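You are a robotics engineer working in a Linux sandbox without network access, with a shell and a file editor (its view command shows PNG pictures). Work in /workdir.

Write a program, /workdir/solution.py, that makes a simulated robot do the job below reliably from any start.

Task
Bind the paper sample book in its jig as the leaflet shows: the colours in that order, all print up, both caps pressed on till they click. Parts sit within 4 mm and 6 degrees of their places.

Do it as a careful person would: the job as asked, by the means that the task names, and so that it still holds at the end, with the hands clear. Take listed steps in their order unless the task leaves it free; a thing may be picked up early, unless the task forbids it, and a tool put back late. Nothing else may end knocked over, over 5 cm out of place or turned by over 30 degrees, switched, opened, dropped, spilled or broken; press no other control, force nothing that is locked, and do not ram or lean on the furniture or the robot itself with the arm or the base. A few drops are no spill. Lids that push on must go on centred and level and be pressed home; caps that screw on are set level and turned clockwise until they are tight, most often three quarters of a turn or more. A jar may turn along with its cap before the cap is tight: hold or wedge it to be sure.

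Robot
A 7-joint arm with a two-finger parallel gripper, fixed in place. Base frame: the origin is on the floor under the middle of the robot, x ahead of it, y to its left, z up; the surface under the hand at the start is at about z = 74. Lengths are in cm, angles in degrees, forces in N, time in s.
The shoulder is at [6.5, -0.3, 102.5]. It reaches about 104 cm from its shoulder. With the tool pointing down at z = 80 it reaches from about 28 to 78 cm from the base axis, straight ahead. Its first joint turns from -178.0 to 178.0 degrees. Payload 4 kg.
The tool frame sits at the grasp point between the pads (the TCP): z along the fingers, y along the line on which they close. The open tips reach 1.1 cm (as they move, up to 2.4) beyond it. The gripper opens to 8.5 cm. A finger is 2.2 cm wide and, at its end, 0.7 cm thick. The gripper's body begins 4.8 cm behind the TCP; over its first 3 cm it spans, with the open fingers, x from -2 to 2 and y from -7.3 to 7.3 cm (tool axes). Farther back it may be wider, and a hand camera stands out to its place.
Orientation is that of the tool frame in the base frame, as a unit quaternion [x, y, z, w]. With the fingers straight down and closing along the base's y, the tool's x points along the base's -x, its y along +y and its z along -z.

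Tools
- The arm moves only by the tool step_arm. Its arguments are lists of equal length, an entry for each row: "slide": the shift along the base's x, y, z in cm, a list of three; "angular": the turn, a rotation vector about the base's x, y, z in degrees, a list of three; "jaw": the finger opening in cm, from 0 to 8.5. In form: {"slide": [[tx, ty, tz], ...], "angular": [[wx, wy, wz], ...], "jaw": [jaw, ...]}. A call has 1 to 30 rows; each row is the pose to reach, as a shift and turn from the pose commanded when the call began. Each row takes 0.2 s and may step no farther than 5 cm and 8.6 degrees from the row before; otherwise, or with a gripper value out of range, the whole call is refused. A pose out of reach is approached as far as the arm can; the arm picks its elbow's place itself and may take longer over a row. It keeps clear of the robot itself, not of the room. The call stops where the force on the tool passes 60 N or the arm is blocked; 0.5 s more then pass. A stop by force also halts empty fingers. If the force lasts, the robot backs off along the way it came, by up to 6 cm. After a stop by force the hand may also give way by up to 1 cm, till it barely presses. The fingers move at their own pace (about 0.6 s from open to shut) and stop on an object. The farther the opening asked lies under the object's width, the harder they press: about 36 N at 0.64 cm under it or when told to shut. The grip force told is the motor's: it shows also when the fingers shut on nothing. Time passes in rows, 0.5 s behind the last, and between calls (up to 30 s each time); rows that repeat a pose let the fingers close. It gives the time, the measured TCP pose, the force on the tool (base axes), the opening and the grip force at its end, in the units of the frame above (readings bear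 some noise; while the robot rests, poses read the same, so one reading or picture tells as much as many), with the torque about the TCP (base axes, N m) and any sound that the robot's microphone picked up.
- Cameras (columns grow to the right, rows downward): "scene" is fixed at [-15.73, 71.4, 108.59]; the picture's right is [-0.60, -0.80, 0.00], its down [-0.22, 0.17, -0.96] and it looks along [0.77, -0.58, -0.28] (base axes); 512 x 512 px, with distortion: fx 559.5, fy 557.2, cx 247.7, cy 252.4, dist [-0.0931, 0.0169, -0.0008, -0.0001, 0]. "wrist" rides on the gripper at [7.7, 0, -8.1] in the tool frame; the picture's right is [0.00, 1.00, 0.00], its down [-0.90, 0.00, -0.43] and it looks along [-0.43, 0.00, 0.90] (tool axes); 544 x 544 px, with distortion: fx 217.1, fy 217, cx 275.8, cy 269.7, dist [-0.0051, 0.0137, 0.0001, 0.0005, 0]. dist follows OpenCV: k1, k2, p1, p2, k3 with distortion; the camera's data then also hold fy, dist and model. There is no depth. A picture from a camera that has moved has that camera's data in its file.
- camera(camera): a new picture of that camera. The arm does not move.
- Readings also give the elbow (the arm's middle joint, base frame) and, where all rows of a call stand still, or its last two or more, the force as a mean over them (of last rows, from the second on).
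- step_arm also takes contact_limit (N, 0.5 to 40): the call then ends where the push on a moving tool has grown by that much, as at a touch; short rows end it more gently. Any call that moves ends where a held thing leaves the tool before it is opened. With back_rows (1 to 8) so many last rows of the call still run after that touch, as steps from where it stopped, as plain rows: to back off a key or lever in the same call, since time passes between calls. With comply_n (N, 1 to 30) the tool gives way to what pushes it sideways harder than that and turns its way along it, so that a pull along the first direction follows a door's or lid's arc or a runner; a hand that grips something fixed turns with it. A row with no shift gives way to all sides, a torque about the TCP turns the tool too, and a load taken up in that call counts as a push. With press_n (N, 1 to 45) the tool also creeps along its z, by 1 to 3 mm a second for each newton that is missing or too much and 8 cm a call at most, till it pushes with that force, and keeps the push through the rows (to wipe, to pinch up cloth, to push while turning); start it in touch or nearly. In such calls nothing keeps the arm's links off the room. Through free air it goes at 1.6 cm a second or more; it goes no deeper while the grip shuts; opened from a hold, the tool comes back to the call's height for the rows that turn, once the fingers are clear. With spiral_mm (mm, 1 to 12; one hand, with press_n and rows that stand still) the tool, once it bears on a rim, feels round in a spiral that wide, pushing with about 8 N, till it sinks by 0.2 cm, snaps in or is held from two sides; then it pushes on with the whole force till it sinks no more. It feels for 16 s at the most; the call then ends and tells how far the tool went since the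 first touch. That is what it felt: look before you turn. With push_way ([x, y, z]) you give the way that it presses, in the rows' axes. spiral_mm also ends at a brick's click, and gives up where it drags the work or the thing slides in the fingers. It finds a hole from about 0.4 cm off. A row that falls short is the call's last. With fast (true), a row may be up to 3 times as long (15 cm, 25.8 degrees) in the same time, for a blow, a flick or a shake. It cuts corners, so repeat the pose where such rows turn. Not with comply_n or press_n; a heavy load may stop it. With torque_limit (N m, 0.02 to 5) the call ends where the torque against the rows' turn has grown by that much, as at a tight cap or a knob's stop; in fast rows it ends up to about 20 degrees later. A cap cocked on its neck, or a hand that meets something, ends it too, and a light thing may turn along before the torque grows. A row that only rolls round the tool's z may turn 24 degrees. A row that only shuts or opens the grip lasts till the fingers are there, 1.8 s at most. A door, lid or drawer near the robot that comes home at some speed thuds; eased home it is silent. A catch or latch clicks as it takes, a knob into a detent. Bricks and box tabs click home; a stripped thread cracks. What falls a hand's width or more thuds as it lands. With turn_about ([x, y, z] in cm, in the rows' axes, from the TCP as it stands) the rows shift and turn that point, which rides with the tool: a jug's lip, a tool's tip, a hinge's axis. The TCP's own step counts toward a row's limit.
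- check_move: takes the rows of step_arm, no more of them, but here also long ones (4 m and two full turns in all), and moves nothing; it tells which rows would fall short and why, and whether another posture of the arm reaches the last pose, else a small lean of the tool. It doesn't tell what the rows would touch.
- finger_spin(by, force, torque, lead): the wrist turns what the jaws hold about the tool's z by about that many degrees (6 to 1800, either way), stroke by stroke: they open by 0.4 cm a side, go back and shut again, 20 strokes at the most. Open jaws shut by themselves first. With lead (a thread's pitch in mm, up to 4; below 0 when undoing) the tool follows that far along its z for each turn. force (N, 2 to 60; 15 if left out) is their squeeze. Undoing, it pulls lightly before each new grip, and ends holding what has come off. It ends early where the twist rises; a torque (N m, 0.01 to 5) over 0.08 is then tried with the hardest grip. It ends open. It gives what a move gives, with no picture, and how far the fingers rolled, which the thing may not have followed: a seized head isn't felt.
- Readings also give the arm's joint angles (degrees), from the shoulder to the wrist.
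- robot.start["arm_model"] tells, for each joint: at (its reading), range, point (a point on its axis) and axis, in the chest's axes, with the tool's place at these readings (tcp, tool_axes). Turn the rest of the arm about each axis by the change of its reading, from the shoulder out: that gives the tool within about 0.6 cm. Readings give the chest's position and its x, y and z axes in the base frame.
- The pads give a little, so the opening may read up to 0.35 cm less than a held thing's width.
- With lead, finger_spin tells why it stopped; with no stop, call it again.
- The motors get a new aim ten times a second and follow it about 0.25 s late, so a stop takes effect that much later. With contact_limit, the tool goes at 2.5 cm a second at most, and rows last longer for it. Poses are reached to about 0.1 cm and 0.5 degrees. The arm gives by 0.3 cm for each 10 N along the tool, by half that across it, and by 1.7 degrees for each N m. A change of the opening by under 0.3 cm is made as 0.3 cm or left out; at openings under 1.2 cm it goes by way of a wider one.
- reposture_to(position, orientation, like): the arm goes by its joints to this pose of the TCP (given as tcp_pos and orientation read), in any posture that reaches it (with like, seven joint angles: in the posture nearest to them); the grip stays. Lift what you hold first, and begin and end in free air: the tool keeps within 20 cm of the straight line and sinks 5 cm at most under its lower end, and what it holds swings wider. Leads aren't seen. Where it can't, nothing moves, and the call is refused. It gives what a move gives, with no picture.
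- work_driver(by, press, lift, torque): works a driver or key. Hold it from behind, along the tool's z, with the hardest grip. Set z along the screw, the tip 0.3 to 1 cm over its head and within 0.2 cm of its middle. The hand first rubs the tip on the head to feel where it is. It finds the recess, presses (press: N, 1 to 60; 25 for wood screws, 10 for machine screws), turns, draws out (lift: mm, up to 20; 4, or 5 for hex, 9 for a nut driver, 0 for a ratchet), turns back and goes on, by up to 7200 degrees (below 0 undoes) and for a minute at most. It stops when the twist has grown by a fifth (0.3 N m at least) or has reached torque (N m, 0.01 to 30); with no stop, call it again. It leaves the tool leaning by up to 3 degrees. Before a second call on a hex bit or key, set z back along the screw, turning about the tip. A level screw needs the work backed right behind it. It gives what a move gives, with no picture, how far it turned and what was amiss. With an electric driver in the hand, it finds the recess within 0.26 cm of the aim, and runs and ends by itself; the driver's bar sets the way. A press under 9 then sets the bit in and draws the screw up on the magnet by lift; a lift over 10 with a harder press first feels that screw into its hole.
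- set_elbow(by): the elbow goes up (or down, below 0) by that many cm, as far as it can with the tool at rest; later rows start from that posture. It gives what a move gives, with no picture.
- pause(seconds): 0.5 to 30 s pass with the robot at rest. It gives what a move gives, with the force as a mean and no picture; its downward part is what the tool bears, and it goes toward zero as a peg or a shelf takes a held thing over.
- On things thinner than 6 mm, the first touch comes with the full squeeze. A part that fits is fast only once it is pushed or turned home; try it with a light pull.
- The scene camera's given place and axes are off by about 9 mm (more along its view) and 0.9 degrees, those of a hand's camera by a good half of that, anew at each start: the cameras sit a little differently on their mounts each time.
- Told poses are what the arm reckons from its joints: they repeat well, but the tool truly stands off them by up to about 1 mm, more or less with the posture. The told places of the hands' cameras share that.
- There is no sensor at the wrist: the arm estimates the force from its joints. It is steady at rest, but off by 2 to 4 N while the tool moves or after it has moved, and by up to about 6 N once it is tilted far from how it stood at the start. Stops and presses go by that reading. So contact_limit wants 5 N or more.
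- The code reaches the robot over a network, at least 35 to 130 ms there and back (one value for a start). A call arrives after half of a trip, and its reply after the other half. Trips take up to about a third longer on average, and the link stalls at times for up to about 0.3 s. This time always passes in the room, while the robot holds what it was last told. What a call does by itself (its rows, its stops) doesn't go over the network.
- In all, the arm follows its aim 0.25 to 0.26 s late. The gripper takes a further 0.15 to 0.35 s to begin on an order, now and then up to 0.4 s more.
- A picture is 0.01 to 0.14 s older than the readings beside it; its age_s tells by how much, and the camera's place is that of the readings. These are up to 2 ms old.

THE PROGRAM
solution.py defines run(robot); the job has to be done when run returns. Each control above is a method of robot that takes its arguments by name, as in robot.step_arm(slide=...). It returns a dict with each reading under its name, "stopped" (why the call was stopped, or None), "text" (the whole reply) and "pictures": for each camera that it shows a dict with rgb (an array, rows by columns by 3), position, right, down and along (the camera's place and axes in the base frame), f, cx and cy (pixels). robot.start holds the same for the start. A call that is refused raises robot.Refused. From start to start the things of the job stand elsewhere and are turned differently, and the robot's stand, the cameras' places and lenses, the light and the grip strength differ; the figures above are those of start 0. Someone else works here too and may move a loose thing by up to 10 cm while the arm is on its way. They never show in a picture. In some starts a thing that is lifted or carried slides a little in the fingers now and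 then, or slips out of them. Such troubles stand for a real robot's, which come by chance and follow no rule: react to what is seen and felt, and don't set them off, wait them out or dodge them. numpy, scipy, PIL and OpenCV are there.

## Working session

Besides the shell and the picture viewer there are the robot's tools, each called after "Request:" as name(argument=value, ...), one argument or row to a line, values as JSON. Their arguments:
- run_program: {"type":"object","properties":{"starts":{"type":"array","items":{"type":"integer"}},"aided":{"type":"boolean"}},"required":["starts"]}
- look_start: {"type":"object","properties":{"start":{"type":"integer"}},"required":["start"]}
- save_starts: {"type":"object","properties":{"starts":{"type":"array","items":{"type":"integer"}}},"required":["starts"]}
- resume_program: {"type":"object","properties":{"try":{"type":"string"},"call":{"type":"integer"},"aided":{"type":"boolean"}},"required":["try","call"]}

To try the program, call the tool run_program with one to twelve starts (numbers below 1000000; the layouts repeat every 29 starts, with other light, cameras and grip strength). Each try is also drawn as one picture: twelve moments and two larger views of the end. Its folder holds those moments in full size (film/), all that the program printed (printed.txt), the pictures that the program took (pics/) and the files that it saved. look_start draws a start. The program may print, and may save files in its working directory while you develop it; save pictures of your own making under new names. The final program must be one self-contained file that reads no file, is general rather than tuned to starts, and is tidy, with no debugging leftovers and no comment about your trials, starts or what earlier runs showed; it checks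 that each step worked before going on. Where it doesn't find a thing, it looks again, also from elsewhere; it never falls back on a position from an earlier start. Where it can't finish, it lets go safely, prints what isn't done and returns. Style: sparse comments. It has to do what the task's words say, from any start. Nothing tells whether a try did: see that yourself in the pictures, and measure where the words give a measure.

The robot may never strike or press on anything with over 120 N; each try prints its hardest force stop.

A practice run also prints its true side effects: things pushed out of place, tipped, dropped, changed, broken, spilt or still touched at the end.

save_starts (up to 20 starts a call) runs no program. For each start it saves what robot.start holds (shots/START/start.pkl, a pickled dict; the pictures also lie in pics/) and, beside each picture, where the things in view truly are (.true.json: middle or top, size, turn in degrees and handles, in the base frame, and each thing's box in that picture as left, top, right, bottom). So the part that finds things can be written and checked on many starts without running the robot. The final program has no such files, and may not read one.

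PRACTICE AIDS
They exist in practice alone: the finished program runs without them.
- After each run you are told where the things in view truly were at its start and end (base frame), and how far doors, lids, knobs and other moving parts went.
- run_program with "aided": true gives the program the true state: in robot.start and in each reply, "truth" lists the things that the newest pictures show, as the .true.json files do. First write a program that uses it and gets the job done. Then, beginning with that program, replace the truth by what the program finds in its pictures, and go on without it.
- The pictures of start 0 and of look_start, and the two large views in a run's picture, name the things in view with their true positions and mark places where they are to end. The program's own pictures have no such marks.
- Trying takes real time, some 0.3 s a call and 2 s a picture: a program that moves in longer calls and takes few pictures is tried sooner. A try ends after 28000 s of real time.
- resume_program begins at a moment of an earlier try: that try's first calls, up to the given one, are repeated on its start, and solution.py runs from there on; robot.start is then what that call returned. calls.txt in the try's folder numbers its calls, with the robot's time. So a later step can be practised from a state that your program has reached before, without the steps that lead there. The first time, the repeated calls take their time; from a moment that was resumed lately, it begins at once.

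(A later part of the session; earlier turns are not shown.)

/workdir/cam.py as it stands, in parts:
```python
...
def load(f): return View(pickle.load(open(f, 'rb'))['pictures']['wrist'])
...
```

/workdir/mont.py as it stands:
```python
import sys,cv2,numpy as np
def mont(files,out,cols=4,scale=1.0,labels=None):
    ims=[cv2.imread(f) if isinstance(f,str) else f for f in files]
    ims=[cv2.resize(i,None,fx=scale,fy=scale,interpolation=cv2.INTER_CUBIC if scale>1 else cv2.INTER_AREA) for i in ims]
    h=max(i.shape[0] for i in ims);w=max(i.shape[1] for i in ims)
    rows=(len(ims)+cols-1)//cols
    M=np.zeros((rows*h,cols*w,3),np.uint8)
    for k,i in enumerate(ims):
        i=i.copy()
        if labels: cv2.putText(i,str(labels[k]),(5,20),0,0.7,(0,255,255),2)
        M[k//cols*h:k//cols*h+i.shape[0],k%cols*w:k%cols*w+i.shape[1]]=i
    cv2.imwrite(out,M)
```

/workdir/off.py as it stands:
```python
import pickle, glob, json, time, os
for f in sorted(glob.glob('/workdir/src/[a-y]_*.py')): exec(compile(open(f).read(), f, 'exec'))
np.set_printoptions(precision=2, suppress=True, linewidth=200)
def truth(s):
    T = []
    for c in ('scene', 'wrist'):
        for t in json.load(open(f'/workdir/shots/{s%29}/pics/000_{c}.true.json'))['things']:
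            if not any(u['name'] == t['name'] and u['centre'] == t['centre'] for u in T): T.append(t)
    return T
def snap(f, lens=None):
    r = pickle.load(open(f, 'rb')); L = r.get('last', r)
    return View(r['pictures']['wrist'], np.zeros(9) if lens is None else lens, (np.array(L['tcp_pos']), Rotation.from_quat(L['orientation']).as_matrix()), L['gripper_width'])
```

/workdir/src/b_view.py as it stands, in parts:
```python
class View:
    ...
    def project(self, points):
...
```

Request:
run_program(
  starts=[5,6],
  aided=true,
)

```text
start 5: the program ran to its end; ended at 124 s after 75 calls; force stops 0; side effects: none; picture: runs/012_start5/film.png
truly, at the start (base frame, cm): binding jig middle [57.9, 38.7, 76.3], turned -151.0 degrees; grey punched board middle [30.5, 39.7, 76.0], turned -45.0 degrees; purple sample pad middle [74.7, 8.9, 76.2], turned -45.0 degrees; blue sample pad middle [32.6, 64.4, 76.2], turned -45.0 degrees; green sample pad middle [70.1, 26.9, 76.2], turned -45.0 degrees; yellow sample pad middle [19.2, 51.0, 76.2], turned -45.0 degrees; orange sample pad middle [63.4, 20.2, 76.2], turned -45.0 degrees; red sample pad middle [37.2, 46.4, 76.2], turned -45.0 degrees; pink sample pad middle [81.4, 15.6, 76.2], turned -45.0 degrees; white sample pad middle [25.9, 57.7, 76.2], turned -45.0 degrees; black title board middle [43.9, 53.1, 76.0], turned -45.0 degrees; brass binding post middle [55.2, 14.2, 79.0], turned -45.0 degrees; brass binding post middle [59.5, 10.0, 79.0], turned -45.0 degrees; brass post cap middle [61.5, -2.7, 74.8], turned 121.0 degrees; brass post cap middle [34.3, 23.8, 74.6], turned -106.0 degrees; sample book board middle [50.3, 33.3, 74.9], turned -45.0 degrees
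truly, at the end (base frame, cm): binding jig middle [57.9, 38.7, 76.3], turned -151.0 degrees; grey punched board middle [30.5, 39.7, 76.0], turned -45.0 degrees; purple sample pad middle [74.7, 8.9, 76.2], turned -45.0 degrees; blue sample pad middle [32.6, 64.4, 76.2], turned -45.0 degrees; green sample pad middle [70.1, 26.9, 76.2], turned -45.0 degrees; yellow sample pad middle [19.2, 51.0, 76.2], turned -45.0 degrees; orange sample pad middle [63.4, 20.2, 76.2], turned -45.0 degrees; red sample pad middle [37.2, 46.4, 76.2], turned -45.0 degrees; pink sample pad middle [81.4, 15.6, 76.2], turned -45.0 degrees; white sample pad middle [25.9, 57.7, 76.2], turned -45.0 degrees; black title board middle [43.9, 53.1, 76.0], turned -45.0 degrees; brass binding post middle [55.2, 14.2, 79.0], turned -45.0 degrees; brass binding post middle [59.5, 10.0, 79.0], turned -45.0 degrees; brass post cap middle [61.5, -2.7, 74.8], turned 121.0 degrees; brass post cap middle [34.3, 23.8, 74.6], turned -106.0 degrees; sample book board middle [50.3, 33.3, 74.9], turned -45.0 degrees
truly, parts that move: brown mailer right inner wall turns from 90 (shut) to 0 (open) degrees: -0 at the start, -0 to -0 on the way, -0 at the end
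cpu 7.271545819
lens [-0.05  0.43 -0.55  0.14 -0.04  0.51  0.05  0.31 -0.12] floor 74.06823262941721 tray [50.15 33.29 75.27] 135.00124126956436
[('grey', [30.5, 39.62], 134.9), ('purple', [74.61, 8.89], 135.1), ('blue', [32.64, 64.31], 134.9), ('green', [70.0, 26.89], 134.8), ('yellow', [19.22, 50.94], 135.0), ('orange', [63.33, 20.2], 135.1), ('red', [37.22, 46.31], 134.9), ('pink', [81.35, 15.58], 135.1), ('white', [25.93, 57.63], 135.0), ('black', [43.93, 52.97], 134.7)]
jig (array([57.82, 38.61, 77.47]), np.float64(29.206583851050826)) posts [array([59.55, 10.09, 75.27]), array([55.35, 14.29, 75.27])] caps [array([61.35, -2.51, 74.67]), array([34.35, 23.69, 74.67]), array([32.15, 72.09, 75.87])]

start 6: the program ran to its end; ended at 112 s after 73 calls; force stops 0; side effects: none; picture: runs/012_start6/film.png
truly, at the start (base frame, cm): binding jig middle [59.8, 30.1, 76.3], turned 11.0 degrees; grey punched board middle [41.1, 36.1, 76.0], turned -45.0 degrees; purple sample pad middle [85.3, 5.4, 76.2], turned -45.0 degrees; blue sample pad middle [43.2, 60.9, 76.2], turned -45.0 degrees; green sample pad middle [80.7, 23.4, 76.2], turned -45.0 degrees; yellow sample pad middle [29.8, 47.4, 76.2], turned -45.0 degrees; orange sample pad middle [74.0, 16.7, 76.2], turned -45.0 degrees; red sample pad middle [47.8, 42.9, 76.2], turned -45.0 degrees; pink sample pad middle [92.0, 12.1, 76.2], turned -45.0 degrees; white sample pad middle [36.5, 54.2, 76.2], turned -45.0 degrees; black title board middle [54.5, 49.6, 76.0], turned -45.0 degrees; brass binding post middle [65.8, 10.7, 79.0], turned -45.0 degrees; brass binding post middle [70.1, 6.4, 79.0], turned -45.0 degrees; brass post cap middle [84.7, -10.9, 74.8], turned 43.0 degrees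; brass post cap middle [74.7, -9.9, 74.6], turned -45.0 degrees; sample book board middle [60.9, 29.8, 74.9], turned -45.0 degrees
truly, at the end (base frame, cm): binding jig middle [59.8, 30.1, 76.3], turned 11.0 degrees; grey punched board middle [41.1, 36.1, 76.0], turned -45.0 degrees; purple sample pad middle [85.3, 5.4, 76.2], turned -45.0 degrees; blue sample pad middle [43.2, 60.9, 76.2], turned -45.0 degrees; green sample pad middle [80.7, 23.4, 76.2], turned -45.0 degrees; yellow sample pad middle [29.8, 47.4, 76.2], turned -45.0 degrees; orange sample pad middle [74.0, 16.7, 76.2], turned -45.0 degrees; red sample pad middle [47.8, 42.9, 76.2], turned -45.0 degrees; pink sample pad middle [92.0, 12.1, 76.2], turned -45.0 degrees; white sample pad middle [36.5, 54.2, 76.2], turned -45.0 degrees; black title board middle [54.5, 49.6, 76.0], turned -45.0 degrees; brass binding post middle [65.8, 10.7, 79.0], turned -45.0 degrees; brass binding post middle [70.1, 6.4, 79.0], turned -45.0 degrees; brass post cap middle [84.7, -10.9, 74.8], turned 43.0 degrees; brass post cap middle [74.7, -9.9, 74.6], turned -45.0 degrees; sample book board middle [60.9, 29.8, 74.9], turned -45.0 degrees
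cpu 7.210826287
lens [ 0.07 -0.49  0.91  0.13  0.76  0.12  0.42 -0.22  0.35] floor 73.97678641208321 tray [60.7  29.76 75.18] 134.9212173030527
[('grey', [41.06, 36.07], 135.1), ('purple', [85.09, 5.3], 134.9), ('blue', [42.55, 61.3], 135.0), ('green', [80.5, 23.38], 135.1), ('yellow', [29.72, 47.39], 135.0), ('orange', [73.84, 16.64], 135.0), ('red', [47.97, 42.98], 131.3), ('white', [35.98, 54.55], 135.0), ('black', [53.82, 50.02], 135.0)]
jig (array([59.62, 30.1 , 77.38]), np.float64(-168.7507939597189)) posts [array([65.9 , 10.56, 75.18]), array([70.1 ,  6.36, 75.18])] caps [array([ 84.7 , -11.04,  74.58]), array([74.7 , -9.84, 74.58]), array([49.9 , 61.16, 75.78])]
```

```bash
cd /workdir && cat > t5.py <<'EOF'
exec(open('off.py').read())
from mont import mont
import sys
ims=[]
for run in sys.argv[1:]:
    S=pickle.load(open(f'runs/{run}/state.pkl','rb'))
    for n,c in S['marks'][:2]:
        for k in range(3):
            v=snap(f'runs/{run}/snap_{n+k:03d}.pkl',S['lens']); uv=v.project(c).round().astype(int)
            ims.append(np.ascontiguousarray(v.picture['rgb'][uv[1]-24:uv[1]+24,uv[0]-24:uv[0]+24,::-1]))
mont(ims,'v/a.png',6,4)
EOF
python3 t5.py 012_start5 012_start6
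```

```text
(no output)
```

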